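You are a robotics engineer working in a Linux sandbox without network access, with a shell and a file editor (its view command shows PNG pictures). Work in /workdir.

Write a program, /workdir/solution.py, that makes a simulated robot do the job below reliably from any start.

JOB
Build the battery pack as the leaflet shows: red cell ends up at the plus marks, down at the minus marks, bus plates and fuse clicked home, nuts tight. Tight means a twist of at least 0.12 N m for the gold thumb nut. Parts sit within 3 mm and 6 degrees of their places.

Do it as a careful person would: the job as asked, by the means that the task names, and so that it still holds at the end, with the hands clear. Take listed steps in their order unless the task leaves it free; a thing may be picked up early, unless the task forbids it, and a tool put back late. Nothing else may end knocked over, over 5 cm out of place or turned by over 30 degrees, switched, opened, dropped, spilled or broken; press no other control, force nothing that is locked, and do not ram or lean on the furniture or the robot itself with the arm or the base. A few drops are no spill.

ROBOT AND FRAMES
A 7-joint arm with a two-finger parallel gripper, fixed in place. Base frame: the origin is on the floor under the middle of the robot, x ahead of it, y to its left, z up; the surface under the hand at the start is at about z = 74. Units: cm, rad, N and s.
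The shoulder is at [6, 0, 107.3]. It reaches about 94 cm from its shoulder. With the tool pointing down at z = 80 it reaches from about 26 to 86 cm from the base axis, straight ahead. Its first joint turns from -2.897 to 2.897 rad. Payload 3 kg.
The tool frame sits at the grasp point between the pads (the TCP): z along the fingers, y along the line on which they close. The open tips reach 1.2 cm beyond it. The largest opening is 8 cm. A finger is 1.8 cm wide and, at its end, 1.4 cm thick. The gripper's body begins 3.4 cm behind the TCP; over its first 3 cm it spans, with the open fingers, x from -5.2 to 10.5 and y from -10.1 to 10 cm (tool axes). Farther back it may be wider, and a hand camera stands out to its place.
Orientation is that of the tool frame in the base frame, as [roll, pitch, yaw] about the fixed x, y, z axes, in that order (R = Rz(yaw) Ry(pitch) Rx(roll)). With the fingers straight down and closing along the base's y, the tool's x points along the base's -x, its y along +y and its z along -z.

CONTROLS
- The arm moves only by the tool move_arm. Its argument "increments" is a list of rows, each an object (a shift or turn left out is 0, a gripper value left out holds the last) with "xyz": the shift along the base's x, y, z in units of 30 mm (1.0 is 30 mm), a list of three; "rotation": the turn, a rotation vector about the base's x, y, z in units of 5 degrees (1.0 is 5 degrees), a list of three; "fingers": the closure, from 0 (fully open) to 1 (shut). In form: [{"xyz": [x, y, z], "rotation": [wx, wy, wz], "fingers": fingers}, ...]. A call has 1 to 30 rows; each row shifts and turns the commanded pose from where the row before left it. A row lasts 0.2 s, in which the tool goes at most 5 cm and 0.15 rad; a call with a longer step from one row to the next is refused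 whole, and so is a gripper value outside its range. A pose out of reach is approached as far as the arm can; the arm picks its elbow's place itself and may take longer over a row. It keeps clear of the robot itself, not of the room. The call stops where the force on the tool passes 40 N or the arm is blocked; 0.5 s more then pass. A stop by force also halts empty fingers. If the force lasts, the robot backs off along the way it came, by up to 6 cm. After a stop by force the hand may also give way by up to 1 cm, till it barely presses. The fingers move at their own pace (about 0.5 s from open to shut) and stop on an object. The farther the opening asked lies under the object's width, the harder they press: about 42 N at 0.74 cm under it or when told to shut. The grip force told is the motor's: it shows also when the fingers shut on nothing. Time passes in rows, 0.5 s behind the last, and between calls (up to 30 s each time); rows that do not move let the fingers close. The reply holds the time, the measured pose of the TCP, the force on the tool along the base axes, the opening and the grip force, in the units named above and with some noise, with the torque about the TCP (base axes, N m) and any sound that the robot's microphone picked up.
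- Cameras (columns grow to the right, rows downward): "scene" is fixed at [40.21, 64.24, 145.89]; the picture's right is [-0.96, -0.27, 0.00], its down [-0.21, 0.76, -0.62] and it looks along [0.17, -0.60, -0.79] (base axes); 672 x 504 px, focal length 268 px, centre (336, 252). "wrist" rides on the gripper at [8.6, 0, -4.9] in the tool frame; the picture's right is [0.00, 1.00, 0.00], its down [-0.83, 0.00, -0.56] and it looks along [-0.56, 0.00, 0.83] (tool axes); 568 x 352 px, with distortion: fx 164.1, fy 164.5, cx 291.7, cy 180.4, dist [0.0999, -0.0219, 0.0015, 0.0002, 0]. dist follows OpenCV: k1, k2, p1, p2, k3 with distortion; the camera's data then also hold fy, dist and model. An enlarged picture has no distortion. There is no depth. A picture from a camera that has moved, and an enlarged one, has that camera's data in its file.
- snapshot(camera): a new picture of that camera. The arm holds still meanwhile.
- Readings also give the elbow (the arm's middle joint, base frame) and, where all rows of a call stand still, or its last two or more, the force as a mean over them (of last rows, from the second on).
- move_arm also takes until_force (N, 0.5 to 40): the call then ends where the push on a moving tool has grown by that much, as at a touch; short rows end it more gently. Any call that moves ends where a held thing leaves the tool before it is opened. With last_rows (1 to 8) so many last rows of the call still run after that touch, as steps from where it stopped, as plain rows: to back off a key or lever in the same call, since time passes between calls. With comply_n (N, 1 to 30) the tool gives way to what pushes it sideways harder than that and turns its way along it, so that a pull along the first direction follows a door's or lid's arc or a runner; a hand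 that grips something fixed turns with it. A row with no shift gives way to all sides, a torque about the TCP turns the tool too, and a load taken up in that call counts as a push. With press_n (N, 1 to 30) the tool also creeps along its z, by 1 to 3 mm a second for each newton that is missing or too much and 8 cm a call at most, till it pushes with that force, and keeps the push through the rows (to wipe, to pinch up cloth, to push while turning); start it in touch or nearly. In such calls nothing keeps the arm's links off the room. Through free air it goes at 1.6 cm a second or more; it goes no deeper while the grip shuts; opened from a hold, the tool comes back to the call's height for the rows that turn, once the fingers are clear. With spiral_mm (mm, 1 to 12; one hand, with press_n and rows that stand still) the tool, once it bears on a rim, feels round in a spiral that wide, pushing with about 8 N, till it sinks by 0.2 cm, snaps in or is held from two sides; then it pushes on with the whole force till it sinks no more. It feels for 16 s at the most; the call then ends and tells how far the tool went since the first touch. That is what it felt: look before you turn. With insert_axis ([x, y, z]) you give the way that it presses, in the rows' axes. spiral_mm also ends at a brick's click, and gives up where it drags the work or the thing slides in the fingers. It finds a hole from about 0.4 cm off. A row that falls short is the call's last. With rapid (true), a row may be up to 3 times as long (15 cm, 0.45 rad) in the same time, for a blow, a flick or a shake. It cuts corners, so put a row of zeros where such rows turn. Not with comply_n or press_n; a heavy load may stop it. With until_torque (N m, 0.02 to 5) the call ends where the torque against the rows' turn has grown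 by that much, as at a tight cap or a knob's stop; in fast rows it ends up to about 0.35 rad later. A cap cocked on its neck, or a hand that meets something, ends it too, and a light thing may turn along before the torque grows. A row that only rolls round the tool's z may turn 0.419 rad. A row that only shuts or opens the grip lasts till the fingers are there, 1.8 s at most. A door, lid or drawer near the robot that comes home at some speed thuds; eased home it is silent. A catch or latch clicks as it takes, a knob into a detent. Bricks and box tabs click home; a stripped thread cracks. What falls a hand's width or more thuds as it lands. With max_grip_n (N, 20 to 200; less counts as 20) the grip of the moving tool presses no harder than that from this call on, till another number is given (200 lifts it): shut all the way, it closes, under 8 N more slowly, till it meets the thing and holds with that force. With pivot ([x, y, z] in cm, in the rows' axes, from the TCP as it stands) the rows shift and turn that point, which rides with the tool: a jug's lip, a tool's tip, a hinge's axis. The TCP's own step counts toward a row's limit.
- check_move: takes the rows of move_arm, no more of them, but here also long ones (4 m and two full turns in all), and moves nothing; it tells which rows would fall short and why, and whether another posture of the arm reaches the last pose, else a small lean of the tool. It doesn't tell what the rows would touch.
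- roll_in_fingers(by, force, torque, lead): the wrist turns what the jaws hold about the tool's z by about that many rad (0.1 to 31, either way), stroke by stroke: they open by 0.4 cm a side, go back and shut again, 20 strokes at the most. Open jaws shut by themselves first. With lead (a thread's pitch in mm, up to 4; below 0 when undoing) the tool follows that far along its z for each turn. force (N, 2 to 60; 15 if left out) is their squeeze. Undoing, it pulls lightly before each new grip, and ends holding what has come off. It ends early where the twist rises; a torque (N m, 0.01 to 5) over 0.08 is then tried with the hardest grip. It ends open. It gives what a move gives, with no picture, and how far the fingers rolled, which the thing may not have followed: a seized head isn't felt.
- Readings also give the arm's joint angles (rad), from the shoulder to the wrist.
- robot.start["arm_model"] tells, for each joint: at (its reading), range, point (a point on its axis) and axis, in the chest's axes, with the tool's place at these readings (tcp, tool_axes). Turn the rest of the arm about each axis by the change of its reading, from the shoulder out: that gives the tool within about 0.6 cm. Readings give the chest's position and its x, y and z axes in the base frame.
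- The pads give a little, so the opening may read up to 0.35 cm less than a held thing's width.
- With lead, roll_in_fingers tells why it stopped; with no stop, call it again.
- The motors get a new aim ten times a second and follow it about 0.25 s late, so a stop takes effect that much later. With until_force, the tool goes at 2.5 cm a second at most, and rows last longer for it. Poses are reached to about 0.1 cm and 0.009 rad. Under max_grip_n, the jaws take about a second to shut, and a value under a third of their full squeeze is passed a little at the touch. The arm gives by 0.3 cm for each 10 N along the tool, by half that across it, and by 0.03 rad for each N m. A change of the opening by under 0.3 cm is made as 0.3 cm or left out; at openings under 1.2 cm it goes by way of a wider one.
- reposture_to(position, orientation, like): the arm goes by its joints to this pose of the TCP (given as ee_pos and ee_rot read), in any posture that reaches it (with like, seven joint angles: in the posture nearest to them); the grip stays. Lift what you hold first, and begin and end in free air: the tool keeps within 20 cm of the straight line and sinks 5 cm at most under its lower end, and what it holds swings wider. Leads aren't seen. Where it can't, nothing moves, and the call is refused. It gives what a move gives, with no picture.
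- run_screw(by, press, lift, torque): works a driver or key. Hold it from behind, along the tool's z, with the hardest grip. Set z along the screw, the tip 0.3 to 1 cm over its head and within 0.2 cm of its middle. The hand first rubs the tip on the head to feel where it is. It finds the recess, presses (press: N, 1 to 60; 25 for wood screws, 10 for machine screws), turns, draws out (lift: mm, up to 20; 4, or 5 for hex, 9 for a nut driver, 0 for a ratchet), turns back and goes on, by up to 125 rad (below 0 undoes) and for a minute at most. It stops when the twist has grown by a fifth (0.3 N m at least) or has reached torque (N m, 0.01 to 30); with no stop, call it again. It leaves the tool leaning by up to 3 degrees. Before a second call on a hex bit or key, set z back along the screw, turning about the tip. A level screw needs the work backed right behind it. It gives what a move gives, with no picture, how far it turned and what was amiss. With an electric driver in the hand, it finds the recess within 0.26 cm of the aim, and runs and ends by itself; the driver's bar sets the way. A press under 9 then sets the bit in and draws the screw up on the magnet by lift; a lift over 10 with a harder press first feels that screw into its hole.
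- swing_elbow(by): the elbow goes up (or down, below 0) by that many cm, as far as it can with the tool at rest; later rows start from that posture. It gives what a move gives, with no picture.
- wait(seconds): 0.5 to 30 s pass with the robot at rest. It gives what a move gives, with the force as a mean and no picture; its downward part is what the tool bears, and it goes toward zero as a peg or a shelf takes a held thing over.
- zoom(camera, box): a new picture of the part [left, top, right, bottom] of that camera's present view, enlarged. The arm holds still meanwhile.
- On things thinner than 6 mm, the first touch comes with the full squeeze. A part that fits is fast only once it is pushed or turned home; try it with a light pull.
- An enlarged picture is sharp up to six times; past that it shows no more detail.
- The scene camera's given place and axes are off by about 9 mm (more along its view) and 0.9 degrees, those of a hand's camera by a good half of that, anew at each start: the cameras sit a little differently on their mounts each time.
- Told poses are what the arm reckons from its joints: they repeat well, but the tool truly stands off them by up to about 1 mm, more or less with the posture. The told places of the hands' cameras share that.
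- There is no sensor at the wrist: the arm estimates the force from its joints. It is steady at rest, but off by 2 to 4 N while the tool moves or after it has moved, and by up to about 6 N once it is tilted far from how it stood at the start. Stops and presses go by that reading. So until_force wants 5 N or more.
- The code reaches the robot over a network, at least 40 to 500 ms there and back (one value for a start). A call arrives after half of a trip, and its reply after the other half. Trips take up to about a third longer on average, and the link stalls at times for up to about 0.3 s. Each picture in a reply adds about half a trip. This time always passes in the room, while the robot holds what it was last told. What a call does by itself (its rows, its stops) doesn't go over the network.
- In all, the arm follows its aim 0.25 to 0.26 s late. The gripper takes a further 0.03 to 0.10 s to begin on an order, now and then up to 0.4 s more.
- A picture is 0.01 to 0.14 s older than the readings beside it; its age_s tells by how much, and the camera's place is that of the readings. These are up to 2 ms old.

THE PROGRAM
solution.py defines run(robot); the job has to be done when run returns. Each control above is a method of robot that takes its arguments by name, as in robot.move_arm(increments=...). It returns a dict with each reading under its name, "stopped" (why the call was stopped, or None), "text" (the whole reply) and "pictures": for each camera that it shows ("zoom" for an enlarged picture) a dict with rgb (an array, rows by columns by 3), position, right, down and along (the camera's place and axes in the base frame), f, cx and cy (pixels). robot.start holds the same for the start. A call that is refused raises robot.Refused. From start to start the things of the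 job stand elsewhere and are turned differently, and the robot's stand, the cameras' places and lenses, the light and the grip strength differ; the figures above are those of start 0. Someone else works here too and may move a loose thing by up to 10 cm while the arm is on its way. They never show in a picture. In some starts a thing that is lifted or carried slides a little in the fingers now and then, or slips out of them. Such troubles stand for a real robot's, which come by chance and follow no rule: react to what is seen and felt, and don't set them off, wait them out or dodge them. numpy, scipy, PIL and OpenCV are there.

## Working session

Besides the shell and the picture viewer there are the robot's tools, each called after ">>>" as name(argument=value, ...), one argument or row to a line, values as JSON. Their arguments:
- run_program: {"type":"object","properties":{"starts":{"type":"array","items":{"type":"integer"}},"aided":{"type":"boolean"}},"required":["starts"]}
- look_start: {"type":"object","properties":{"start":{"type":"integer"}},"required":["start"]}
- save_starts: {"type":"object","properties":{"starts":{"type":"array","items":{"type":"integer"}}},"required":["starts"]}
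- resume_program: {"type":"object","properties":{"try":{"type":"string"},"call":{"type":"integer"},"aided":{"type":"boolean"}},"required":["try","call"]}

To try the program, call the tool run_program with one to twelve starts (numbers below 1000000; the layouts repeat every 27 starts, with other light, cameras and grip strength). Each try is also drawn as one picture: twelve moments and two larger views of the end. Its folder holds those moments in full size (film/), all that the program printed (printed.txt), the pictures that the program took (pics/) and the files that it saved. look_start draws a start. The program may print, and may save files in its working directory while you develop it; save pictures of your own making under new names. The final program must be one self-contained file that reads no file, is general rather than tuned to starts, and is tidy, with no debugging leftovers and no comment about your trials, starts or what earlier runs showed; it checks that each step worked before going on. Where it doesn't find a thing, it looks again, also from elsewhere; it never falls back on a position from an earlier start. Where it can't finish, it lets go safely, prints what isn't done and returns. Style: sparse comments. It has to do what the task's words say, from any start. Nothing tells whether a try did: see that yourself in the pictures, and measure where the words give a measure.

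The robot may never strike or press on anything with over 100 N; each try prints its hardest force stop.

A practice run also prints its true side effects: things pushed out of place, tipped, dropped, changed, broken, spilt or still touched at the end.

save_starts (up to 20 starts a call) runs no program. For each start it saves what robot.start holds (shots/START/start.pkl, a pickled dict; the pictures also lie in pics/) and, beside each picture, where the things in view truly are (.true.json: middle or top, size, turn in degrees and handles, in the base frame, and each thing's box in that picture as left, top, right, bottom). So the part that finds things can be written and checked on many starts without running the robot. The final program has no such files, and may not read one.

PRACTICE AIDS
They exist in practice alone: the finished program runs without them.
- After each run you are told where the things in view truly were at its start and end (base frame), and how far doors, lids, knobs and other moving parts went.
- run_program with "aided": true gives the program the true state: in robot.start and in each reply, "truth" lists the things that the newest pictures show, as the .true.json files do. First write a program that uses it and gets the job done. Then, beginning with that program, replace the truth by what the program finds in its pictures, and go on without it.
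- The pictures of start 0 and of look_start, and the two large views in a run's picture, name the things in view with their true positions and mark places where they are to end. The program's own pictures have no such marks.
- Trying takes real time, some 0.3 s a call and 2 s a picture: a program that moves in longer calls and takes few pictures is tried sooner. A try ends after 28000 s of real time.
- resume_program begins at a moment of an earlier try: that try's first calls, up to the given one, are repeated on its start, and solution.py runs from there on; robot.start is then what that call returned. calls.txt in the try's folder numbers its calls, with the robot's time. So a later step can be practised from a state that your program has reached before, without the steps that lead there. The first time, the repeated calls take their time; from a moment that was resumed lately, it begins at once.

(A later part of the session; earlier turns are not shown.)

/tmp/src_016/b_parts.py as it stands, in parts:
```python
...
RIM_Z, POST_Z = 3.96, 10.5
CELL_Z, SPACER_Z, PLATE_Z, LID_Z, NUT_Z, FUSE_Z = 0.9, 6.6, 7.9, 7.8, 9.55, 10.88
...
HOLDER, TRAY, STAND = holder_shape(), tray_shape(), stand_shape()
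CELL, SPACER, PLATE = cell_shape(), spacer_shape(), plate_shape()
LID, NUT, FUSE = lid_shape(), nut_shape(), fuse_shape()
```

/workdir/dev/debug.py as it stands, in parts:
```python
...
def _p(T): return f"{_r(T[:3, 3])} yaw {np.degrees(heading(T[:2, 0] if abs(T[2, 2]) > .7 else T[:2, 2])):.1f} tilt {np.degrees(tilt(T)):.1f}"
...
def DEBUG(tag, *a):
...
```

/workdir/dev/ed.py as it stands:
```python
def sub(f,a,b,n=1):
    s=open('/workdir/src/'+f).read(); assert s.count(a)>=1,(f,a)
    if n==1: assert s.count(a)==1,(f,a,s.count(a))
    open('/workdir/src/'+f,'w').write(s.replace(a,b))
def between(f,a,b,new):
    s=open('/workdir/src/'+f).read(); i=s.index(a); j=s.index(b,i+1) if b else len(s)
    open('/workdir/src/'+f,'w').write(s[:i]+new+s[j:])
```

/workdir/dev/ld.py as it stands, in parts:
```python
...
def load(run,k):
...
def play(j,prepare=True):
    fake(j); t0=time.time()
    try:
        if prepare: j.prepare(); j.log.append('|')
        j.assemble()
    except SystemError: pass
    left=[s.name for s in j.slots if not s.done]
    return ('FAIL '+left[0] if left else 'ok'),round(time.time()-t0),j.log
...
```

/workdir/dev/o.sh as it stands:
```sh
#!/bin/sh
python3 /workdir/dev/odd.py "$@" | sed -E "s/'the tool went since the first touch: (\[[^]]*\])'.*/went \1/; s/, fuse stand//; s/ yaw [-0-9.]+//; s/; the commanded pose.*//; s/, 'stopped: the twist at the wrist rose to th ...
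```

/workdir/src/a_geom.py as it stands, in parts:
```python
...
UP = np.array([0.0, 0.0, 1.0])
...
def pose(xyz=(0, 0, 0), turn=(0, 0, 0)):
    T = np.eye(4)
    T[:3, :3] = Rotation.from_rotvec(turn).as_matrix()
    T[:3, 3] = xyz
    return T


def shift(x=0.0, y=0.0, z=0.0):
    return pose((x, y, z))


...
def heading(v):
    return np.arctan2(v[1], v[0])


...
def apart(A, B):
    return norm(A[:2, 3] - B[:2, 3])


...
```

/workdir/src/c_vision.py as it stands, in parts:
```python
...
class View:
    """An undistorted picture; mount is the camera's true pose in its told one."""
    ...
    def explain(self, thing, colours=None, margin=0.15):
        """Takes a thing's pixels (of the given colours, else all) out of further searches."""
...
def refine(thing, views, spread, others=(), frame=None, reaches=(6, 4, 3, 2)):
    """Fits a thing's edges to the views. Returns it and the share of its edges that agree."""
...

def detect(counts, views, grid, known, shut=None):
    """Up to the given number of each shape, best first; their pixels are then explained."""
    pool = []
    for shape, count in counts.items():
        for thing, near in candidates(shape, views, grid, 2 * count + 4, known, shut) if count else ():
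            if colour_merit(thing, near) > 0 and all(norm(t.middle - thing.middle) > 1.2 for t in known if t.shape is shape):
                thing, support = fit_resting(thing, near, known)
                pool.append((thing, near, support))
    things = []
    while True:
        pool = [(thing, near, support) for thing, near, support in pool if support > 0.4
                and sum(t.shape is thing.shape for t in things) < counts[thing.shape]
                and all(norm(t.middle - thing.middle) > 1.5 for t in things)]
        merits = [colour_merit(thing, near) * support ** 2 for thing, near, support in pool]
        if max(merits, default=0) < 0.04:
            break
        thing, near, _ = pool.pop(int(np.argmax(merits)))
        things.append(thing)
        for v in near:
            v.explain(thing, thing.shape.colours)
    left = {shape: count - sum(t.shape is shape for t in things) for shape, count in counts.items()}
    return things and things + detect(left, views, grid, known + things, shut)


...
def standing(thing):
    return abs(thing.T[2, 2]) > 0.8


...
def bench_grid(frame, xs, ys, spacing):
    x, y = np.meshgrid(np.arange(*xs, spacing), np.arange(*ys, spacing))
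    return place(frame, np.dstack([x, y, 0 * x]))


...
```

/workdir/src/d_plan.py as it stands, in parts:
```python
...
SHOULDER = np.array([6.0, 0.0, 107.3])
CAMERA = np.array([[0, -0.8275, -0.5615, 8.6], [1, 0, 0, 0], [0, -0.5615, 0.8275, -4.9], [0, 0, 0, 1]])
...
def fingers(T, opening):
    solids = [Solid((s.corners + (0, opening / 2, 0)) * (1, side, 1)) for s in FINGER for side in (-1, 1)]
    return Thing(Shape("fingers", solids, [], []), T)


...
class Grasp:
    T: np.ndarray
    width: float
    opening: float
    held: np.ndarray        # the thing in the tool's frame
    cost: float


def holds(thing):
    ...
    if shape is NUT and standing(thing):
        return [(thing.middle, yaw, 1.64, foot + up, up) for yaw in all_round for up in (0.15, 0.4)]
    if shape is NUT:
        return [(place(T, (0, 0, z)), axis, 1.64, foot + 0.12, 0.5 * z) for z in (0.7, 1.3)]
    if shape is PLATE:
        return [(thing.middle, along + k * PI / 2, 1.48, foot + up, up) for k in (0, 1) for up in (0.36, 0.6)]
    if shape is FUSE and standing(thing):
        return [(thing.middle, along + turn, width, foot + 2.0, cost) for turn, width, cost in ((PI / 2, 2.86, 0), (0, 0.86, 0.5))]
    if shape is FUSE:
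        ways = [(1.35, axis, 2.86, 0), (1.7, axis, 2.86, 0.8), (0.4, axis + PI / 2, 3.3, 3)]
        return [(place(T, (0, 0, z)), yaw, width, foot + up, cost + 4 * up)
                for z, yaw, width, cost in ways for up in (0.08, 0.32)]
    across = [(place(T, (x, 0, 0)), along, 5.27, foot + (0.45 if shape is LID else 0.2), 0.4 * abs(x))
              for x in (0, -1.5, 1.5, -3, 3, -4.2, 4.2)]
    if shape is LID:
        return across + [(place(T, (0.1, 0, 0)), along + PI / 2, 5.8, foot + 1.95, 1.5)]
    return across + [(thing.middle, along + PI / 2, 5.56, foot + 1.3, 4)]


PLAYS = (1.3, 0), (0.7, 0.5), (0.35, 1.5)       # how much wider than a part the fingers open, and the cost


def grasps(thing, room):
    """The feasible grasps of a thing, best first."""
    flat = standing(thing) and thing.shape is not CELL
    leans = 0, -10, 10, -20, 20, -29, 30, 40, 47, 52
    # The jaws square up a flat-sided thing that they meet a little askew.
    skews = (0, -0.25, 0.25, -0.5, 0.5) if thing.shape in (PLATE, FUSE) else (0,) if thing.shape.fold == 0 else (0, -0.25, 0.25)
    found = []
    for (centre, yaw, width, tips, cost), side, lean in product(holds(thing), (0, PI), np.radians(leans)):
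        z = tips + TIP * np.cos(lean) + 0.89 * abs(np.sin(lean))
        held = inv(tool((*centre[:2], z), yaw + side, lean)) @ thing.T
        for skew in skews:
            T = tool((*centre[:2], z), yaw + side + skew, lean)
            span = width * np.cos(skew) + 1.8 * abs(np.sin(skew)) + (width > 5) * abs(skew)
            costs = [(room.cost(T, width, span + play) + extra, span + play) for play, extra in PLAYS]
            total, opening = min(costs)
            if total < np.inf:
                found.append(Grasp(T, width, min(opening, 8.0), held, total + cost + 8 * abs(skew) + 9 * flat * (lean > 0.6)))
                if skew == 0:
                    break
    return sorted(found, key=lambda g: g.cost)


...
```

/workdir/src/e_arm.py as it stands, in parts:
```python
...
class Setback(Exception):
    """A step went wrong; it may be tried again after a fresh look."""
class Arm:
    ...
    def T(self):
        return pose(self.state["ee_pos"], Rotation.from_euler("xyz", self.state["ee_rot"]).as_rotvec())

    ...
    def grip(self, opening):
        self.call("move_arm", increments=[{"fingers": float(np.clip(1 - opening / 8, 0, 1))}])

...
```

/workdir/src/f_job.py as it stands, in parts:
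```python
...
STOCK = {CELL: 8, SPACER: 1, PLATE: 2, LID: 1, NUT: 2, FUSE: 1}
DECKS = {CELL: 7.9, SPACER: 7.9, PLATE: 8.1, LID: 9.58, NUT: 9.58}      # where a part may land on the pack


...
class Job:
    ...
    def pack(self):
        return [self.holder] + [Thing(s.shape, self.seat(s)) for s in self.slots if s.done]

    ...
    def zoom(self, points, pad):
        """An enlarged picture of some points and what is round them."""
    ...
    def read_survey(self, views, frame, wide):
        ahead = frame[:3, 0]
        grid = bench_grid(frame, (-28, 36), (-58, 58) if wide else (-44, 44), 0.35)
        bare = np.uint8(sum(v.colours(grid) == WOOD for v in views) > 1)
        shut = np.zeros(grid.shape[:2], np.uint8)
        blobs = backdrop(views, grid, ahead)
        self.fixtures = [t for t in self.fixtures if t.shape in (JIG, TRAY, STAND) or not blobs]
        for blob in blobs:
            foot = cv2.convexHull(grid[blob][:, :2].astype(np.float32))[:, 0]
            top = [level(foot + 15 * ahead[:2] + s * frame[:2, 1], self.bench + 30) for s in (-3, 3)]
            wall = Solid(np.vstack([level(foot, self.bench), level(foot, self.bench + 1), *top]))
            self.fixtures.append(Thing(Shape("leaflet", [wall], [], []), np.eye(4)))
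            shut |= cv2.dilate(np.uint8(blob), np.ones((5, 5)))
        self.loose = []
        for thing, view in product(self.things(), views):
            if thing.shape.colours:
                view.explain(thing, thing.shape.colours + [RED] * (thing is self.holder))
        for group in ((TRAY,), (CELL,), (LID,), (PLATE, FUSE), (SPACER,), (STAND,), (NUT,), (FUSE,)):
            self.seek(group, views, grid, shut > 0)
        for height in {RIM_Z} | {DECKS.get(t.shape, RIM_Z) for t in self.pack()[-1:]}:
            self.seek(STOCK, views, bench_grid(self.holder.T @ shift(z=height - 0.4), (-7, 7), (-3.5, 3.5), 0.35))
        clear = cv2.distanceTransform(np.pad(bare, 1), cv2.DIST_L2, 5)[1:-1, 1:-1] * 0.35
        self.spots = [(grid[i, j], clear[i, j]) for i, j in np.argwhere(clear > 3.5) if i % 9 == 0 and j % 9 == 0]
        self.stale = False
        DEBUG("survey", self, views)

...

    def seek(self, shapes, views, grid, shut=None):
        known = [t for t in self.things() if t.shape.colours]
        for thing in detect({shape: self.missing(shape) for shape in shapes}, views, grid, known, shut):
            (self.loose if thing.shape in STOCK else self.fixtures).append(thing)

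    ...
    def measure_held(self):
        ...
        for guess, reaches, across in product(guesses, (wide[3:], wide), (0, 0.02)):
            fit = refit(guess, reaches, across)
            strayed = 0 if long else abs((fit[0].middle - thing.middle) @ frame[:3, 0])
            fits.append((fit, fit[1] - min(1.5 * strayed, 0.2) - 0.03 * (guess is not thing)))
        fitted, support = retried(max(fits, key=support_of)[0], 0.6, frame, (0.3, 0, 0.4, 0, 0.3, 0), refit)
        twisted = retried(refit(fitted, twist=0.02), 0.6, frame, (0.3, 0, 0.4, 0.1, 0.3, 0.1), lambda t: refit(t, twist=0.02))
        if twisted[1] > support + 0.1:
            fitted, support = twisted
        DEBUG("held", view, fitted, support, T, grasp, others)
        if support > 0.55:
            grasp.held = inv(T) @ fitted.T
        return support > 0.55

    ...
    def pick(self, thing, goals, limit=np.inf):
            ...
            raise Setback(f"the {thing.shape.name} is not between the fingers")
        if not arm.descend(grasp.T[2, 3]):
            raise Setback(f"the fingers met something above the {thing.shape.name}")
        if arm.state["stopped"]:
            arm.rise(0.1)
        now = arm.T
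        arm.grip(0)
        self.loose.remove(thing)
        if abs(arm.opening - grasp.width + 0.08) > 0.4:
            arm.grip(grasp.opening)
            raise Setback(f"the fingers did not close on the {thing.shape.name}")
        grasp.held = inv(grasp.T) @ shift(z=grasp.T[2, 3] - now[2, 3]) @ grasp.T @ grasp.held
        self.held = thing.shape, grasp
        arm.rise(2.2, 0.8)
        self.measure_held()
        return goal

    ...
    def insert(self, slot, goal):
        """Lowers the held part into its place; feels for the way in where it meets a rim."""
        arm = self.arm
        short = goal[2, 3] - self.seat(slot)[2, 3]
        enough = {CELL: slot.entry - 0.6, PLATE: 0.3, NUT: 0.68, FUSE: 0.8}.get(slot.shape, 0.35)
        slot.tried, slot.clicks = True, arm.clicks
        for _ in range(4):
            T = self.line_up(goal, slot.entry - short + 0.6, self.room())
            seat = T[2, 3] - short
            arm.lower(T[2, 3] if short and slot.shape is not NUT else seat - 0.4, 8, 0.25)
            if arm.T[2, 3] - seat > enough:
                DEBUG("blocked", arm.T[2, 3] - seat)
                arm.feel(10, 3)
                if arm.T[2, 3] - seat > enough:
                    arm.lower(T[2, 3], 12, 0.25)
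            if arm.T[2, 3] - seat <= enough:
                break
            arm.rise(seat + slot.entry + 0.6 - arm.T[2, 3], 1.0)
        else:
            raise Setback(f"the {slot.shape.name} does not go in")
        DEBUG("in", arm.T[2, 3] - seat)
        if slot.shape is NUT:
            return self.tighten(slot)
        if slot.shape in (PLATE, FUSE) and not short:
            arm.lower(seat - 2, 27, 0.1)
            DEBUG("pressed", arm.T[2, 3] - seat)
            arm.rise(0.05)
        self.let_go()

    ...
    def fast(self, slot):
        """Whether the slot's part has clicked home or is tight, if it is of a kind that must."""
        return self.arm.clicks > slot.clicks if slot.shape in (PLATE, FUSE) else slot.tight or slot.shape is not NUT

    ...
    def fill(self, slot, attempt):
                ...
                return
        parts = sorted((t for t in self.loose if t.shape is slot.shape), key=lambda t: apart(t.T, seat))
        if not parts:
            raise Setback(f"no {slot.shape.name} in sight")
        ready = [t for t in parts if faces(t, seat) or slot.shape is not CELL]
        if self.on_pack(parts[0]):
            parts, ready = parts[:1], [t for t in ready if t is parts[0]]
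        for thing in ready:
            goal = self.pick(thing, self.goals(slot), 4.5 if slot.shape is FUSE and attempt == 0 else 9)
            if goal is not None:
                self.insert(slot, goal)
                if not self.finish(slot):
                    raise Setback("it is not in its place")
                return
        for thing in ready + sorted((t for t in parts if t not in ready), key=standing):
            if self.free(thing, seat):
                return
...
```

```bash
cd /workdir && cat > /tmp/e2.py <<'E'
import sys; sys.path.insert(0,'dev')
from ed import *
sub('d_plan.py','''    width: float
    opening: float
''','''    width: float
    span: float             # its width where the jaws meet it askew
    opening: float
''')
sub('d_plan.py','''    flat = standing(thing) and thing.shape is not CELL
''','')
sub('d_plan.py','''                found.append(Grasp(T, width, min(opening, 8.0), held, total + cost + 8 * abs(skew) + 9 * flat * (lean > 0.6)))
''','''                rough = skew != 0 if thing.shape is FUSE else lean > 0.6 and standing(thing) and thing.shape is not CELL
                found.append(Grasp(T, width, span, min(opening, 8.0), held, total + cost + 8 * abs(skew) + ROUGH * rough))
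''')
sub('d_plan.py','''how much wider than a part the fingers open, and the cost
''','''how much wider than a part the fingers open, and the cost
ROUGH = 9                                       # the cost of a grasp that will only do for moving a part aside
''')
sub('f_job.py',"attempt == 0 else 9)","attempt == 0 else ROUGH)")
sub('f_job.py','''        if abs(arm.opening - grasp.width + 0.08) > 0.4:
            arm.grip(grasp.opening)
            raise Setback(f"the fingers did not close on the {thing.shape.name}")
''','''        if not grasp.width - 0.5 < arm.opening < grasp.span + 0.3:
            arm.grip(grasp.opening)
            raise Setback(f"the fingers did not close on the {thing.shape.name}")
        if arm.opening > grasp.width + 0.2:
            grasp.width, grasp.held = arm.opening + 0.08, inv(grasp.T) @ thing.T
''')
sub('f_job.py','''        DEBUG("held", view''','''        if shape is FUSE:
            # Seen face on, its depth shows poorly; the grasp tells it better unless it has slid.
            kept = refine(thing, [view], (0.05, 0, 0.1, 0, 0.02, 0), others, thing.T, wide[2:])
            if kept[1] > max(support - 0.22, 0.55):
                fitted, support = kept
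        DEBUG("held", view''')
sub('f_job.py','''            if arm.T[2, 3] - seat <= enough:
                break
''','''            least = 0.25 if slot.shape is FUSE and not self.fast(slot) else -0.5
            if least < arm.T[2, 3] - seat <= enough and apart(arm.T, T) < 0.5:
                break
''')
sub('f_job.py','''DECKS = {CELL: 7.9, SPACER: 7.9, PLATE: 8.1, LID: 9.58, NUT: 9.58}      # where a part may land on the pack
''','''# The heights at which a part may land on the pack, by what went in last.
DECKS = {HOLDER: (RIM_Z,), CELL: (RIM_Z, 7.9), SPACER: (7.9,), PLATE: (8.1,), LID: (9.58, FUSE_Z), NUT: (9.58, FUSE_Z)}
''')
sub('f_job.py','''            self.seek(group, views, grid, shut > 0)
        for height in {RIM_Z} | {DECKS.get(t.shape, RIM_Z) for t in self.pack()[-1:]}:
            self.seek(STOCK, views, bench_grid(self.holder.T @ shift(z=height - 0.4), (-7, 7), (-3.5, 3.5), 0.35))
''','''            self.seek(group, views, [grid], shut > 0)
        deck = bench_grid(self.holder.T, (-7, 7), (-3.5, 3.5), 0.35)
        self.seek(STOCK, views, [deck + (height - 0.4) * UP for height in DECKS[self.pack()[-1].shape]])
''')
sub('f_job.py','def seek(self, shapes, views, grid, shut=None):','def seek(self, shapes, views, grids, shut=None):')
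sub('f_job.py','for shape in shapes}, views, grid, known, shut):','for shape in shapes}, views, grids, known, shut):')
sub('c_vision.py','def detect(counts, views, grid, known, shut=None):','def detect(counts, views, grids, known, shut=None):')
sub('c_vision.py','''    for shape, count in counts.items():
        for thing, near in candidates''','''    for (shape, count), grid in product(counts.items(), grids):
        for thing, near in candidates''')
sub('c_vision.py','detect(left, views, grid, known','detect(left, views, grids, known')
E
python3 /tmp/e2.py && ./build.sh && cat >> dev/ld.py <<'E'
import glob
from rp import load as loadpic
def zooms(run):
    d=f'/workdir/runs/{run}'
    z=[float(c[1]) for c in (l.split() for l in open(d+'/calls.txt')) if c[3]=='zoom']
    return list(zip(z,sorted(glob.glob(d+'/pics/*zoom.png'))))
def resurvey(j,run,t,wide=False):
    Z=[f for tt,f in zooms(run) if tt<t+1][-(18 if wide else 12):]
    views=[]
    for f in Z:
        v=View(loadpic(f),j.wood,j.mount); v.explain(fingers(v.told@inv(CAMERA),8)); views.append(v)
    centre=j.holder.T[:3,3]; ahead=j.holder.T[:3,1]*np.sign(j.holder.T[:2,1]@(centre-SHOULDER)[:2])
    j.read_survey(views,pose(centre,(0,0,heading(ahead))),wide); return views
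E
cat > /tmp/a.py <<'E'
sys=__import__('sys'); sys.path.insert(0,'/workdir/dev')
from ld import *
print=S._b.print
for t in (1746,1794,1983):
    j=load('019_start36',14); V=resurvey(j,'019_start36',t)
    for th in j.loose: print(th.shape.name,S._p(inv(j.holder.T)@th.T),th.T[:3,:3].round(2).tolist())
    print(play(j,False))
E
cd /tmp && python3 /tmp/a.py
```

```text
fuse [23.78, 15.7, 0.44] yaw -0.3 tilt 90.0 [[0.72, -0.0, 0.7], [0.7, 0.0, -0.72], [0.0, 1.0, 0.0]]
('ok', 2, ['fuse[24, 16]z0 4.0/7.4 L-0>[28, 0]z0'])
[0] fuse: no fuse in sight
('FAIL fuse', 0, [])
fuse [-0.83, 0.59, 9.5] yaw 91.8 tilt 102.9 [[-0.72, 0.18, 0.67], [0.69, 0.14, 0.71], [0.03, 0.97, -0.22]]
[0] fuse: no way to take hold of a fuse
('FAIL fuse', 1, [])
```

```bash
cd /workdir/runs/019_start36 && grep -c zoom calls.txt; ls pics | grep -c zoom.png; ls pics | tail -4; ls pics | sed -n '195,206p'
```

```text
248
248
995_zoom.json
995_zoom.png
998_zoom.json
998_zoom.png
214_zoom.json
214_zoom.png
221_zoom.json
221_zoom.png
227_zoom.json
227_zoom.png
232_zoom.json
232_zoom.png
235_zoom.json
235_zoom.png
250_zoom.json
250_zoom.png
```

```bash
cd /workdir && sed -i "s#sorted(glob.glob(d+'/pics/\*zoom.png'))))#sorted(glob.glob(d+'/pics/*zoom.png'),key=lambda f:int(f.split('/')[-1].split('_')[0]))))#" dev/ld.py && cd /tmp && python3 /tmp/a.py
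```

```text
fuse [-0.73, -1.28, 11.34] yaw 93.7 tilt 91.4 [[-0.75, 0.01, 0.66], [0.66, 0.02, 0.75], [-0.01, 1.0, -0.02]]
('ok', 2, ['fuse[-1, -1]z-0 3.9/7.8 L10>[22, -3]z0'])
fuse [-0.73, -1.27, 11.35] yaw 93.6 tilt 91.8 [[-0.75, 0.02, 0.67], [0.67, 0.02, 0.75], [-0.0, 1.0, -0.03]]
('ok', 2, ['fuse[-1, -1]z-0 3.9/7.6 L10>[22, -6]z0'])
fuse [-1.47, 1.51, 10.04] yaw -88.9 tilt 67.5 [[0.71, 0.27, -0.65], [-0.7, 0.27, -0.66], [-0.0, 0.92, 0.38]]
[0] fuse: no way to take hold of a fuse
('FAIL fuse', 1, [])
```

>>> run_program(
  starts=[36,27,28,31,32,34,37,38],
)

```text
start 36: the program ran to its end; ended at 1493 s after 811 calls; force stops 0; side effects: none; picture: runs/020_start36/film.png
truly, at the start (base frame, cm): lithium cell middle [19.6, 55.2, 77.5], turned -96.0 degrees; lithium cell middle [29.4, 60.5, 75.3], turned -104.0 degrees; lithium cell middle [21.1, 68.4, 77.9], turned 135.0 degrees; lithium cell middle [21.1, 61.7, 77.9], turned 135.0 degrees; lithium cell middle [27.9, 75.2, 77.9], turned 135.0 degrees; lithium cell middle [27.9, 68.4, 77.9], turned 135.0 degrees; lithium cell middle [24.5, 71.8, 77.9], turned 135.0 degrees; lithium cell middle [31.3, 71.8, 77.9], turned 135.0 degrees; grey cell spacer middle [55.1, 37.3, 75.0], turned 143.0 degrees; blue pack lid middle [32.2, 38.1, 75.7], turned 180.0 degrees; copper bus plate middle [38.0, 66.8, 74.6], turned -77.0 degrees; copper bus plate middle [42.3, 60.6, 74.6], turned -146.0 degrees; gold thumb nut middle [48.4, 45.0, 74.6], turned -74.0 degrees; gold thumb nut middle [51.6, 59.1, 74.6], turned -8.0 degrees; orange fuse middle [62.8, 45.3, 74.4], turned 45.0 degrees; cell holder middle [34.7, 51.6, 79.4], turned -45.0 degrees
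truly, at the end (base frame, cm): lithium cell middle [34.7, 49.8, 78.4], turned 137.0 degrees; lithium cell middle [31.1, 53.4, 78.4], turned 12.0 degrees; lithium cell middle [36.4, 48.0, 78.4], turned 150.0 degrees; lithium cell middle [32.9, 51.6, 78.4], turned 120.0 degrees; grey cell spacer middle [34.7, 51.6, 81.6], turned 134.0 degrees; blue pack lid middle [34.7, 51.6, 83.5], turned -46.0 degrees; gold thumb nut middle [30.3, 56.0, 84.1], turned -147.0 degrees; gold thumb nut middle [39.0, 47.2, 84.1], turned -9.0 degrees; orange fuse middle [34.0, 52.3, 85.3], turned -46.0 degrees; cell holder middle [34.7, 51.6, 79.4], turned -46.0 degrees; battery pack leaflet middle [62.4, 70.4, 87.3], turned -54.0 degrees
[138] the part left the fingers
[704] bus plate 1: the part left the fingers
[841] bus plate 2: the part left the fingers
[1493] The pack is built.

start 27: the program ran to its end; ended at 1936 s after 1025 calls; force stops 0; side effects: none; picture: runs/020_start27/film.png
truly, at the start (base frame, cm): lithium cell middle [42.9, 27.5, 77.5], turned -176.0 degrees; lithium cell middle [58.3, 28.7, 77.9], turned 90.0 degrees; lithium cell middle [58.3, 33.5, 77.9], turned 90.0 degrees; lithium cell middle [53.5, 28.7, 77.9], turned 90.0 degrees; lithium cell middle [82.4, 29.7, 77.5], turned 132.0 degrees; lithium cell middle [63.1, 28.7, 77.9], turned 90.0 degrees; lithium cell middle [63.1, 33.5, 77.9], turned 90.0 degrees; lithium cell middle [67.9, 28.7, 77.9], turned 90.0 degrees; grey cell spacer middle [41.5, -5.9, 75.0], turned 172.0 degrees; blue pack lid middle [66.7, -11.7, 75.7], turned -36.0 degrees; copper bus plate middle [66.4, 19.2, 74.6], turned -126.0 degrees; copper bus plate middle [67.3, 12.0, 74.6], turned -83.0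 degrees; orange fuse middle [65.1, 5.0, 74.4], turned -124.0 degrees
truly, at the end (base frame, cm): lithium cell middle [54.7, 15.8, 78.4], turned 139.0 degrees; lithium cell middle [57.1, 15.8, 78.4], turned -15.0 degrees; lithium cell middle [58.3, 33.5, 77.9], turned 90.0 degrees; lithium cell middle [53.5, 28.7, 77.9], turned 90.0 degrees; lithium cell middle [57.2, 10.8, 78.4], turned 42.0 degrees; lithium cell middle [77.9, 70.4, 75.0], turned -105.0 degrees; lithium cell middle [63.1, 33.5, 77.9], turned 90.0 degrees; lithium cell middle [67.9, 28.7, 77.9], turned 90.0 degrees; grey cell spacer middle [41.5, -5.9, 75.0], turned 172.0 degrees; blue pack lid middle [66.7, -11.7, 75.7], turned -36.0 degrees; copper bus plate middle [66.4, 19.2, 74.6], turned -126.0 degrees; copper bus plate middle [67.3, 12.0, 74.6], turned -83.0 degrees; gold thumb nut middle [73.1, 12.5, 74.6], turned 178.0 degrees; orange fuse middle [65.1, 5.0, 74.4], turned -124.0 degrees; black lead plug middle [50.6, 66.3, 74.5], turned -90.0 degrees
[209] red-up cell at (-3.75, -1.25): the part left the fingers
[473] red-up cell at (1.25, -1.25): no way to take hold of a cell
[648] red-up cell at (1.25, -1.25): no way to take hold of a cell
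[823] red-up cell at (1.25, -1.25): no way to take hold of a cell
[999] red-up cell at (1.25, -1.25): no way to take hold of a cell
[1206] red-up cell at (1.25, -1.25): no way to take hold of a cell
[1367] red-up cell at (1.25, -1.25): no way to take hold of a cell
[1543] red-up cell at (1.25, -1.25): no way to take hold of a cell
[1722] red-up cell at (1.25, -1.25): no way to take hold of a cell
[1903] red-up cell at (1.25, -1.25): no way to take hold of a cell
[1935] Not done: red-up cell at (1.25, -1.25); red-down cell at (-1.25, 1.25); red-down cell at (-1.25, -1.25); red-down cell at (3.75, 1.25); red-down cell at (3.75, -1.25); spacer; bus plate 1; bus plate 2; lid; nut 1; nut 2; fuse

start 28: the program ran to its end; ended at 1236 s after 640 calls; force stops 0; side effects: none; picture: runs/020_start28/film.png
truly, at the start (base frame, cm): lithium cell middle [49.1, 35.4, 77.5], turned -12.0 degrees; lithium cell middle [58.3, 23.7, 77.9], turned 90.0 degrees; lithium cell middle [58.3, 28.5, 77.9], turned 90.0 degrees; lithium cell middle [53.5, 23.7, 77.9], turned 90.0 degrees; lithium cell middle [58.3, 39.8, 77.5], turned 49.0 degrees; lithium cell middle [60.4, 17.0, 77.5], turned 157.0 degrees; lithium cell middle [63.1, 28.5, 77.9], turned 90.0 degrees; lithium cell middle [67.9, 23.7, 77.9], turned 90.0 degrees; grey cell spacer middle [40.3, -3.5, 75.0], turned 19.0 degrees; blue pack lid middle [67.1, -18.7, 75.7], turned -169.0 degrees; copper bus plate middle [71.9, 16.8, 74.6], turned -99.0 degrees; copper bus plate middle [64.9, 9.6, 74.6], turned -106.0 degrees; gold thumb nut middle [61.5, -0.5, 74.6], turned -31.0 degrees; gold thumb nut middle [62.6, -5.9, 74.6], turned -175.0 degrees; orange fuse middle [66.1, -1.3, 74.4], turned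 99.0 degrees
truly, at the end (base frame, cm): lithium cell middle [54.7, 10.7, 78.4], turned 56.0 degrees; lithium cell middle [54.7, 5.7, 78.4], turned -11.0 degrees; lithium cell middle [54.7, 3.2, 78.4], turned 104.0 degrees; lithium cell middle [54.7, 8.2, 78.4], turned 75.0 degrees; grey cell spacer middle [56.0, 7.0, 81.6], turned 90.0 degrees; blue pack lid middle [56.0, 6.9, 83.5], turned -91.0 degrees; gold thumb nut middle [56.1, 13.2, 84.1], turned -113.0 degrees; gold thumb nut middle [55.9, 0.8, 84.1], turned 165.0 degrees; orange fuse middle [56.0, 8.0, 85.3], turned -91.0 degrees; cell holder middle [56.0, 7.0, 79.4], turned -91.0 degrees; battery pack leaflet middle [88.4, 12.7, 87.3], turned -83.0 degrees
[450] spacer: no way to take hold of a spacer
[925] nut 2: the nut is no longer where it was seen
[1236] The pack is built.

start 31: the program ran to its end; ended at 1120 s after 552 calls; force stops 0; side effects: none; picture: runs/020_start31/film.png
truly, at the start (base frame, cm): lithium cell middle [21.0, 77.6, 77.5], turned 64.0 degrees; lithium cell middle [36.8, 67.6, 77.5], turned -59.0 degrees; lithium cell middle [24.6, 72.0, 77.9], turned 135.0 degrees; lithium cell middle [24.6, 65.2, 77.9], turned 135.0 degrees; lithium cell middle [25.0, 80.9, 77.5], turned -157.0 degrees; lithium cell middle [30.9, 69.5, 77.9], turned 70.0 degrees; lithium cell middle [28.0, 75.4, 77.9], turned 135.0 degrees; lithium cell middle [34.8, 75.4, 77.9], turned 135.0 degrees; grey cell spacer middle [22.1, 50.3, 75.0], turned -53.0 degrees; blue pack lid middle [34.3, 34.4, 75.7], turned 145.0 degrees; copper bus plate middle [48.1, 67.5, 74.6], turned 168.0 degrees; copper bus plate middle [42.3, 63.1, 74.6], turned -17.0 degrees; gold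 thumb nut middle [48.3, 59.0, 74.6], turned -128.0 degrees; gold thumb nut middle [50.3, 42.9, 74.6], turned 63.0 degrees; orange fuse middle [62.1, 39.5, 74.4], turned -85.0 degrees
truly, at the end (base frame, cm): lithium cell middle [38.2, 53.4, 78.4], turned -172.0 degrees; lithium cell middle [34.7, 56.9, 78.4], turned 56.0 degrees; lithium cell middle [40.0, 51.6, 78.4], turned 165.0 degrees; lithium cell middle [36.4, 55.2, 78.4], turned 165.0 degrees; grey cell spacer middle [38.3, 55.1, 81.6], turned -46.0 degrees; blue pack lid middle [38.3, 55.1, 83.5], turned -46.0 degrees; gold thumb nut middle [33.9, 59.6, 84.1], turned 18.0 degrees; gold thumb nut middle [42.6, 50.7, 84.1], turned 46.0 degrees; orange fuse middle [37.5, 55.8, 85.3], turned 134.0 degrees; cell holder middle [38.2, 55.1, 79.4], turned -46.0 degrees; battery pack leaflet middle [60.1, 77.3, 87.3], turned -48.0 degrees
[1120] The pack is built.

start 32: the program ran to its end; ended at 1125 s after 572 calls; force stops 0; side effects: none; picture: runs/020_start32/film.png
truly, at the start (base frame, cm): lithium cell middle [16.8, 66.1, 77.5], turned -33.0 degrees; lithium cell middle [31.5, 58.0, 77.9], turned 135.0 degrees; lithium cell middle [28.1, 61.4, 77.9], turned 135.0 degrees; lithium cell middle [28.1, 54.6, 77.9], turned 135.0 degrees; lithium cell middle [47.7, 74.5, 77.5], turned -161.0 degrees; lithium cell middle [40.2, 59.0, 77.5], turned -144.0 degrees; lithium cell middle [31.5, 64.8, 77.9], turned 135.0 degrees; lithium cell middle [38.3, 64.8, 77.9], turned 135.0 degrees; grey cell spacer middle [36.6, 25.3, 75.0], turned 107.0 degrees; blue pack lid middle [58.1, 34.9, 75.7], turned -27.0 degrees; copper bus plate middle [45.8, 61.4, 74.6], turned -164.0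 degrees; copper bus plate middle [46.3, 52.0, 74.6], turned -41.0 degrees; gold thumb nut middle [52.1, 47.0, 74.6], turned -43.0 degrees; gold thumb nut middle [56.8, 52.9, 74.6], turned -32.0 degrees; orange fuse middle [62.1, 49.2, 74.4], turned -60.0 degrees; cell holder middle [41.7, 44.5, 79.4], turned -45.0 degrees
truly, at the end (base frame, cm): lithium cell middle [41.7, 42.8, 78.4], turned -64.0 degrees; lithium cell middle [38.2, 46.4, 78.4], turned 100.0 degrees; lithium cell middle [43.4, 41.0, 78.4], turned 164.0 degrees; lithium cell middle [40.0, 44.6, 78.4], turned 120.0 degrees; grey cell spacer middle [41.7, 44.5, 81.6], turned 134.0 degrees; blue pack lid middle [41.7, 44.6, 83.5], turned -46.0 degrees; gold thumb nut middle [37.4, 49.0, 84.1], turned -165.0 degrees; gold thumb nut middle [46.1, 40.1, 84.1], turned -52.0 degrees; orange fuse middle [41.0, 45.3, 85.3], turned -46.0 degrees; cell holder middle [41.8, 44.5, 79.4], turned -46.0 degrees; battery pack leaflet middle [72.7, 58.7, 87.3], turned -40.0 degrees
[1125] The pack is built.

start 34: the program ran to its end; ended at 1048 s after 567 calls; force stops 0; side effects: none; picture: runs/020_start34/film.png
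truly, at the start (base frame, cm): lithium cell middle [42.6, 37.2, 77.5], turned 29.0 degrees; lithium cell middle [58.3, 28.7, 77.9], turned 90.0 degrees; lithium cell middle [58.3, 33.5, 77.9], turned 90.0 degrees; lithium cell middle [53.5, 28.7, 77.9], turned 90.0 degrees; lithium cell middle [66.3, 41.7, 77.5], turned 62.0 degrees; lithium cell middle [63.1, 28.7, 77.9], turned 90.0 degrees; lithium cell middle [63.1, 33.5, 77.9], turned 90.0 degrees; lithium cell middle [67.9, 28.7, 77.9], turned 90.0 degrees; grey cell spacer middle [40.6, 8.1, 75.0], turned -84.0 degrees; blue pack lid middle [61.6, -6.8, 75.7], turned -112.0 degrees; copper bus plate middle [67.8, 20.0, 74.6], turned -66.0 degrees; copper bus plate middle [67.0, 13.3, 74.6], turned -90.0 degrees; gold thumb nut middle [48.3, 6.7, 74.6], turned -52.0 degrees; gold thumb nut middle [73.6, 19.3, 74.6], turned -144.0 degrees; orange fuse middle [69.1, 4.7, 74.4], turned 125.0 degrees; cell holder middle [56.0, 12.0, 79.4], turned -90.0 degrees
truly, at the end (base frame, cm): lithium cell middle [54.8, 10.8, 78.4], turned 2.0 degrees; lithium cell middle [54.8, 15.8, 78.4], turned -31.0 degrees; lithium cell middle [54.7, 8.3, 78.4], turned 103.0 degrees; lithium cell middle [54.8, 13.3, 78.4], turned 80.0 degrees; grey cell spacer middle [56.0, 12.0, 81.6], turned -90.0 degrees; blue pack lid middle [56.0, 12.0, 83.5], turned -90.0 degrees; gold thumb nut middle [56.1, 18.3, 84.1], turned -69.0 degrees; gold thumb nut middle [56.0, 5.9, 84.1], turned -147.0 degrees; orange fuse middle [56.0, 13.0, 85.3], turned -90.0 degrees; cell holder middle [56.0, 12.1, 79.4], turned -90.0 degrees; battery pack leaflet middle [86.9, 15.2, 87.3], turned -90.0 degrees
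[1048] The pack is built.

start 37: the program ran to its end; ended at 1304 s after 754 calls; force stops 0; side effects: none; picture: runs/020_start37/film.png
truly, at the start (base frame, cm): lithium cell middle [21.3, 61.1, 77.5], turned 36.0 degrees; lithium cell middle [35.1, 61.5, 77.9], turned 135.0 degrees; lithium cell middle [31.7, 64.9, 77.9], turned 135.0 degrees; lithium cell middle [31.7, 58.1, 77.9], turned 135.0 degrees; lithium cell middle [27.4, 70.2, 77.5], turned -15.0 degrees; lithium cell middle [38.5, 64.9, 77.9], turned 135.0 degrees; lithium cell middle [35.1, 68.3, 77.9], turned 135.0 degrees; lithium cell middle [41.9, 68.3, 77.9], turned 135.0 degrees; grey cell spacer middle [50.7, 24.7, 75.0], turned -48.0 degrees; blue pack lid middle [60.7, 32.9, 75.7], turned 102.0 degrees; copper bus plate middle [44.8, 62.0, 74.6], turned 129.0 degrees; copper bus plate middle [50.1, 57.1, 74.6], turned 40.0 degrees; gold thumb nut middle [56.4, 46.1, 74.6], turned 15.0 degrees; gold thumb nut middle [63.5, 43.7, 74.6], turned 131.0 degrees; orange fuse middle [68.5, 42.1, 74.6], turned -94.0 degrees; cell holder middle [45.3, 48.1, 79.4], turned -45.0 degrees
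truly, at the end (base frame, cm): lithium cell middle [45.3, 46.2, 78.4], turned -59.0 degrees; lithium cell middle [41.7, 49.8, 78.4], turned 102.0 degrees; lithium cell middle [47.0, 44.5, 78.4], turned 157.0 degrees; lithium cell middle [43.5, 48.0, 78.4], turned 123.0 degrees; grey cell spacer middle [45.3, 48.0, 81.6], turned -45.0 degrees; blue pack lid middle [45.3, 48.0, 83.5], turned -46.0 degrees; gold thumb nut middle [40.9, 52.5, 84.1], turned -152.0 degrees; gold thumb nut middle [49.6, 43.6, 84.1], turned 130.0 degrees; orange fuse middle [44.6, 48.8, 85.3], turned -46.0 degrees; cell holder middle [45.3, 48.0, 79.4], turned -46.0 degrees; battery pack leaflet middle [70.3, 67.8, 87.3], turned -41.0 degrees
[1047] fuse: the fuse is no longer where it was seen
[1147] fuse: no fuse in sight
[1304] The pack is built.

start 38: the program ran to its end; ended at 1266 s after 616 calls; force stops 0; side effects: none; picture: runs/020_start38/film.png
truly, at the start (base frame, cm): lithium cell middle [38.2, 39.8, 77.5], turned 146.0 degrees; lithium cell middle [58.3, 33.7, 77.9], turned 90.0 degrees; lithium cell middle [58.3, 38.5, 77.9], turned 90.0 degrees; lithium cell middle [53.5, 33.7, 77.9], turned 90.0 degrees; lithium cell middle [57.9, 47.7, 77.5], turned 104.0 degrees; lithium cell middle [63.1, 33.7, 77.9], turned 90.0 degrees; lithium cell middle [63.1, 38.5, 77.9], turned 90.0 degrees; lithium cell middle [67.9, 33.7, 77.9], turned 90.0 degrees; grey cell spacer middle [43.3, 6.7, 75.0], turned 71.0 degrees; blue pack lid middle [63.8, -8.3, 75.7], turned -82.0 degrees; copper bus plate middle [65.1, 26.8, 74.6], turned -120.0 degrees; copper bus plate middle [65.9, 17.2, 74.6], turned -169.0 degrees; gold thumb nut middle [56.3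, 2.0, 74.6], turned -77.0 degrees; gold thumb nut middle [70.2, 7.7, 74.6], turned -76.0 degrees; orange fuse middle [72.6, -0.6, 74.5], turned -156.0 degrees; cell holder middle [56.0, 17.0, 79.4], turned -90.0 degrees
truly, at the end (base frame, cm): lithium cell middle [54.7, 15.7, 78.4], turned 29.0 degrees; lithium cell middle [54.8, 20.7, 78.4], turned -32.0 degrees; lithium cell middle [54.7, 13.2, 78.4], turned 104.0 degrees; lithium cell middle [54.7, 18.2, 78.4], turned 79.0 degrees; grey cell spacer middle [56.0, 16.9, 81.6], turned 89.0 degrees; blue pack lid middle [56.0, 16.9, 83.5], turned -91.0 degrees; gold thumb nut middle [55.9, 10.7, 84.1], turned -116.0 degrees; gold thumb nut middle [56.1, 23.1, 84.1], turned -86.0 degrees; orange fuse middle [56.0, 17.9, 85.3], turned -91.0 degrees; cell holder middle [56.0, 16.9, 79.4], turned -91.0 degrees; battery pack leaflet middle [89.1, 11.3, 87.3], turned -83.0 degrees
[539] bus plate 1: the bus plate is no longer where it was seen
[1266] The pack is built.
```

```bash
cd /workdir && sed -n '/slot 1 /,/slot 3 /p' runs/020_start27/log.txt | cut -c1-400 | head -50; dev/o.sh 020_start28 020_start37 020_start36 020_start38
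```

```text
[181] slot 1 red-up cell at (-3.75, -1.25) [0.7, 0.1, -0.5, 2.4, 0.1, 0.7, 0.2] t 180.9
[189] relook d007 cell [63.13, 28.81, 77.93] yaw 0.0 tilt 0.0 d [0.0, 0.09, 0.0] sup 0.92 col 0.73
[189] plan cost 0.2/3.8 w 2.08 open 3.4 [63.1, 28.8, 80.2] turn 108 lean -0 -> [54.7, 15.8, 82.5] turn -3 lean -0
[198] near d008 cell [63.07, 28.84, 77.93] yaw 0.0 tilt 0.0 d [-0.06, 0.03, 0.0] sup 0.81 col 1.00
[205] held d009 d [-0.04, -0.03, 0.01] [0.0, 0.6, -0.0] sup 0.89
   [209] z 91.29 w 0.0 F [0.7, 0.3, -1.3] ['heard: thud', 'stopped in row 10: the held thing left the tool; the commanded pose is now the measured one']
!!! red-up cell at (-3.75, -1.25): the part left the fingers
[219] pack d [0.01, 0.02, 0.0] 0.06 sup 0.93
[219] part d010 [0.05, 0.0, -0.0] sup 0.30 tilt 0.8 False
[225] pack d [0.02, -0.0, 0.0] 0.1 sup 0.95
[225] part d011 [0.03, -0.08, -0.0] sup 0.51 tilt 1.3 False
[232] pack d [-0.07, -0.01, 0.0] -0.13 sup 0.94
[232] part d012 [-0.08, -0.01, -0.0] sup 0.55 tilt 1.3 False
[281] survey d013 holder [55.97, 12.07, 74.03] yaw -90.2 tilt 0.0 mount [-0.03, 0.03, 0.66] ['jig', 'tray', 'fuse stand', 'leaflet', 'leaflet'] ['cell[53.5, 28.7, 77.9]t180', 'cell[67.9, 28.7, 77.9]t180', 'cell[82.4, 29.6, 77.5]t0', 'cell[42.9, 27.6, 77.5]t0', 'cell[58.3, 33.5, 77.9]t180', 'cell[63.2, 33.6, 77.9]t180', 'lid[66.7, -11.6, 75.7]t0', 'fuse[65.1, 5.0, 74.5]t90', 'bus plate[67.3, 12.0, 
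[313] relook d014 cell [42.91, 27.59, 77.53] yaw 0.0 tilt 0.0 d [0.03, 0.01, 0.0] sup 0.94 col 0.87
[313] plan cost 0.2/3.9 w 2.08 open 3.4 [42.9, 27.6, 79.8] turn 23 lean -0 -> [54.7, 15.8, 82.5] turn -3 lean -0
[319] near d015 cell [42.92, 27.6, 77.53] yaw 0.0 tilt 0.0 d [0.02, 0.01, 0.0] sup 0.86 col 1.00
[326] held d016 d [0.01, -0.04, -0.09] [0.0, 0.4, -0.0] sup 0.95
[332] held d017 d [0.0, 0.06, -0.02] [-0.0, 0.1, 0.0] sup 0.97
[339] in 1.79
[348] pack d [-0.01, -0.01, 0.0] 0.16 sup 0.92
[348] part d018 [0.01, 0.01, -0.0] sup 1.00 tilt 0.3 True
[348] slot 2 red-up cell at (1.25, 1.25) [0.7, 0.1, -0.5, 2.4, 0.1, 0.7, 0.2] t 347.9
[356] relook d019 cell [82.41, 29.74, 77.53] yaw 0.0 tilt 0.0 d [-0.03, 0.1, 0.0] sup 1.00 col 0.99
[356] plan cost 1.1/2.3 w 2.08 open 3.4 [82.4, 29.7, 80.0] turn 144 lean 30 -> [57.2, 10.8, 80.9] turn 63 lean 30
[366] near d020 cell [82.33, 29.78, 77.53] yaw 0.0 tilt 0.0 d [-0.08, 0.05, 0.0] sup 0.65 col 1.00
[372] held d021 d [0.1, -0.06, -0.16] [-0.0, 0.2, 0.0] sup 0.93
[379] held d022 d [-0.04, 0.03, -0.02] [-0.0, 0.3, -0.0] sup 0.88
   [388] z 80.91 w 2.05 F [1.6, 0.1, 1.4] ['touch']
[388] in 0.16
[399] pack d [-0.02, 0.0, 0.0] -0.05 sup 0.92
[399] part d023 [0.01, 0.02, -0.0] sup 0.98 tilt 0.2 True
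[399] slot 3 red-up cell at (1.25, -1.25) [0.9, 0.1, -0.6, 2.4, 0.1, 0.7, 0.2] t 398.9
== 020_start28
[85] survey d001 [jig, leaflet, tray] cell:8 lid:1 bus plate:2 fuse:1 spacer:1 nut:2
!!! spacer: no way to take hold of a spacer
[494] survey d042 [jig, tray, leaflet] lid:1 bus plate:2 fuse:1 spacer:1 nut:2
[706] held d066 d [0.02, -0.03, -0.04] [0.0, 1.8, 0.0] sup 0.67
[713] blocked 0.96
   [730] z 85.76 w 1.51 F [0.0, 1.0, 6.3] [went [-0.08, -0.06, -0.09]
   [899] z 85.03 w 2.59 F [0.9, -1.0, -1.8] ['fingers rolled: 1.763', 'strokes: 3' TIGHT]
[920] near d069 nut [62.55, -5.88, 74.0] tilt 0.0 d [-0.0, 0.0, 0.0] sup 0.00 col 0.00
[925] relook d070 nut [62.55, -5.88, 74.0] tilt 0.0 d [0.0, 0.0, 0.0] sup 0.00 col 0.00
!!! nut 2: the nut is no longer where it was seen
[970] survey d071 [jig, tray, leaflet] fuse:1 nut:1
   [1158] z 84.95 w 2.77 F [0.2, -0.8, -0.6] ['fingers rolled: 1.117', 'strokes: 3' TIGHT]
[1178] near d078 fuse [65.79, -1.38, 74.44] tilt 90.0 d [0.06, 0.02, 0.0] sup 0.66 col 1.00
[1217] part d081 [0.01, 0.0, 0.38] sup 0.62 tilt 2.6 True
!!! The pack is built.
== 020_start36
[84] survey d001 [jig, leaflet, tray] cell:8 lid:1 bus plate:2 fuse:1 spacer:1 nut:2
[120] plan cost 1.5/6.1 w 2.08 open 3.4 [29.4, 60.4, 76.1] turn 73 lean -0 -> [48.0, 25.0, 75.8] turn 194 lean -5
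   [138] z 78.09 w 0.0 F [-0.1, 1.7, 1.1] ['stopped in row 6: the held thing left the tool
!!! the part left the fingers
[183] survey d004 [jig, tray, leaflet] cell:8 lid:1 bus plate:2 fuse:1 spacer:1 nut:2
[220] plan cost 1.5/6.0 w 2.08 open 3.4 [28.8, 59.9, 76.1] turn 75 lean -0 -> [45.8, 27.2, 75.8] turn 190 lean -5
[492] held d035 d [-0.06, 0.05, 1.76] [-0.7, 0.7, 0.3] sup 0.88
   [704] z 85.5 w 0.0 F [-1.4, 0.9, 0.7] ['stopped in row 8: the held thing left the tool
!!! bus plate 1: the part left the fingers
[716] part d061 [-0.0, 0.01, -0.09] sup 0.35 tilt 0.8 False
[767] survey d064 [jig, tray, leaflet] lid:1 bus plate:2 fuse:1 nut:2
   [841] z 86.33 w 0.0 F [-0.5, 1.5, -1.2] ['stopped in row 7: the held thing left the tool
!!! bus plate 2: the part left the fingers
[849] part d073 [-0.1, 0.01, 0.13] sup 0.43 tilt 0.5 False
[902] survey d076 [jig, tray, leaflet] lid:1 bus plate:1 fuse:1 nut:2
   [1187] z 84.85 w 2.58 F [0.3, 0.6, 0.4] ['fingers rolled: 2.88', 'strokes: 4' TIGHT]
[1387] plan cost 4.0/7.5 w 3.3 open 4.6 [62.7, 45.3, 75.3] turn 6 lean -0 -> [52.5, 33.8, 75.3] turn 8 lean -0
[1397] held d099 d [-0.12, 0.08, 0.0] [-0.0, 0.0, -0.5] sup 0.68
[1465] part d105 [0.01, -0.01, 0.41] sup 0.60 tilt 2.4 True
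!!! The pack is built.
== 020_start37
[79] survey d001 [jig, leaflet, tray] cell:8 lid:1 bus plate:2 fuse:1 spacer:1 nut:2
[363] near d033 cell [31.77, 64.93, 78.0] tilt 180.0 d [0.03, 0.05, 0.0] sup 0.68 col 1.00
[640] blocked 0.92
   [657] z 85.36 w 1.55 F [5.2, -0.9, 9.1] [went [-0.2, 0.26, -0.6]
   [806] z 85.27 w 2.57 F [0.6, 3.1, 0.2] ['fingers rolled: 1.065', 'strokes: 2' TIGHT]
[1015] relook d072 fuse [69.06, 42.08, 74.54] tilt 90.0 d [0.02, 0.11, 0.0] sup 0.69 col 1.21
[1015] plan cost 4.2/9.2 w 3.3 open 4.6 [68.7, 42.1, 75.4] turn 53 lean -0 -> [27.7, 43.8, 75.4] turn -19 lean -0
[1019] near d073 fuse [69.06, 42.05, 74.54] tilt 90.0 d [-0.0, -0.03, 0.0] sup 0.49 col 1.00
[1024] held d074 d [0.19, -0.0, -0.36] [0.0, -4.2, 0.0] sup 0.74
[1047] relook d076 fuse [27.95, 43.56, 74.54] tilt 90.0 d [0.0, 0.0, 0.0] sup 0.00 col 0.00
!!! fuse: the fuse is no longer where it was seen
[1088] survey d077 [jig, tray, leaflet] 
   [1108] z 99.04 w 7.99 F [0.8, 2.4, -0.4] ['heard: thud']
[1147] survey d078 [jig, tray, leaflet, leaflet] 
!!! fuse: no fuse in sight
[1190] survey d079 [jig, tray, leaflet] 
[1249] survey d080 [jig, tray, leaflet, leaflet] fuse:1
   [1253] z 105.18 w 7.99 F [-0.1, 2.0, 1.4] ['out of reach, approached as far as the arm can: row 4 (row 4: the arm is stretched; short by 0.8 cm and 0.0 rad)']
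[1263] plan cost 4.5/10.9 w 2.86 open 4.2 [-4.5, 66.4, 75.7] turn -59 lean 47 -> [43.7, 47.7, 86.6] turn -8 lean -46
[1269] near d082 fuse [-5.76, 65.21, 74.48] tilt 92.7 d [0.03, -0.07, 0.0] sup 0.64 col 1.00
!!! The pack is built.
== 020_start38
[89] survey d001 [jig, leaflet, tray] cell:8 lid:1 bus plate:2 fuse:1 spacer:1 nut:2
!!! bus plate 1: the bus plate is no longer where it was seen
[590] survey d048 [jig, tray, leaflet] lid:1 bus plate:2 fuse:1 nut:2
   [954] z 85.12 w 2.58 F [1.2, 0.1, 0.3] ['fingers rolled: 2.845', 'strokes: 4' TIGHT]
[1155] plan cost 5.1/9.7 w 3.3 open 4.6 [72.8, -0.6, 75.5] turn 25 lean 10 -> [50.2, -8.2, 75.5] turn -80 lean 10
[1161] near d075 fuse [73.03, -0.97, 74.47] tilt 90.0 d [0.04, 0.02, 0.0] sup 0.50 col 1.00
[1166] held d076 d [0.08, -0.1, -0.25] [1.4, 5.7, -0.9] sup 0.83
[1222] blocked 1.26
   [1227] z 87.17 w 2.82 F [1.9, -0.1, 2.0] [went [-0.05, -0.11, -0.74]
!!! The pack is built.
```

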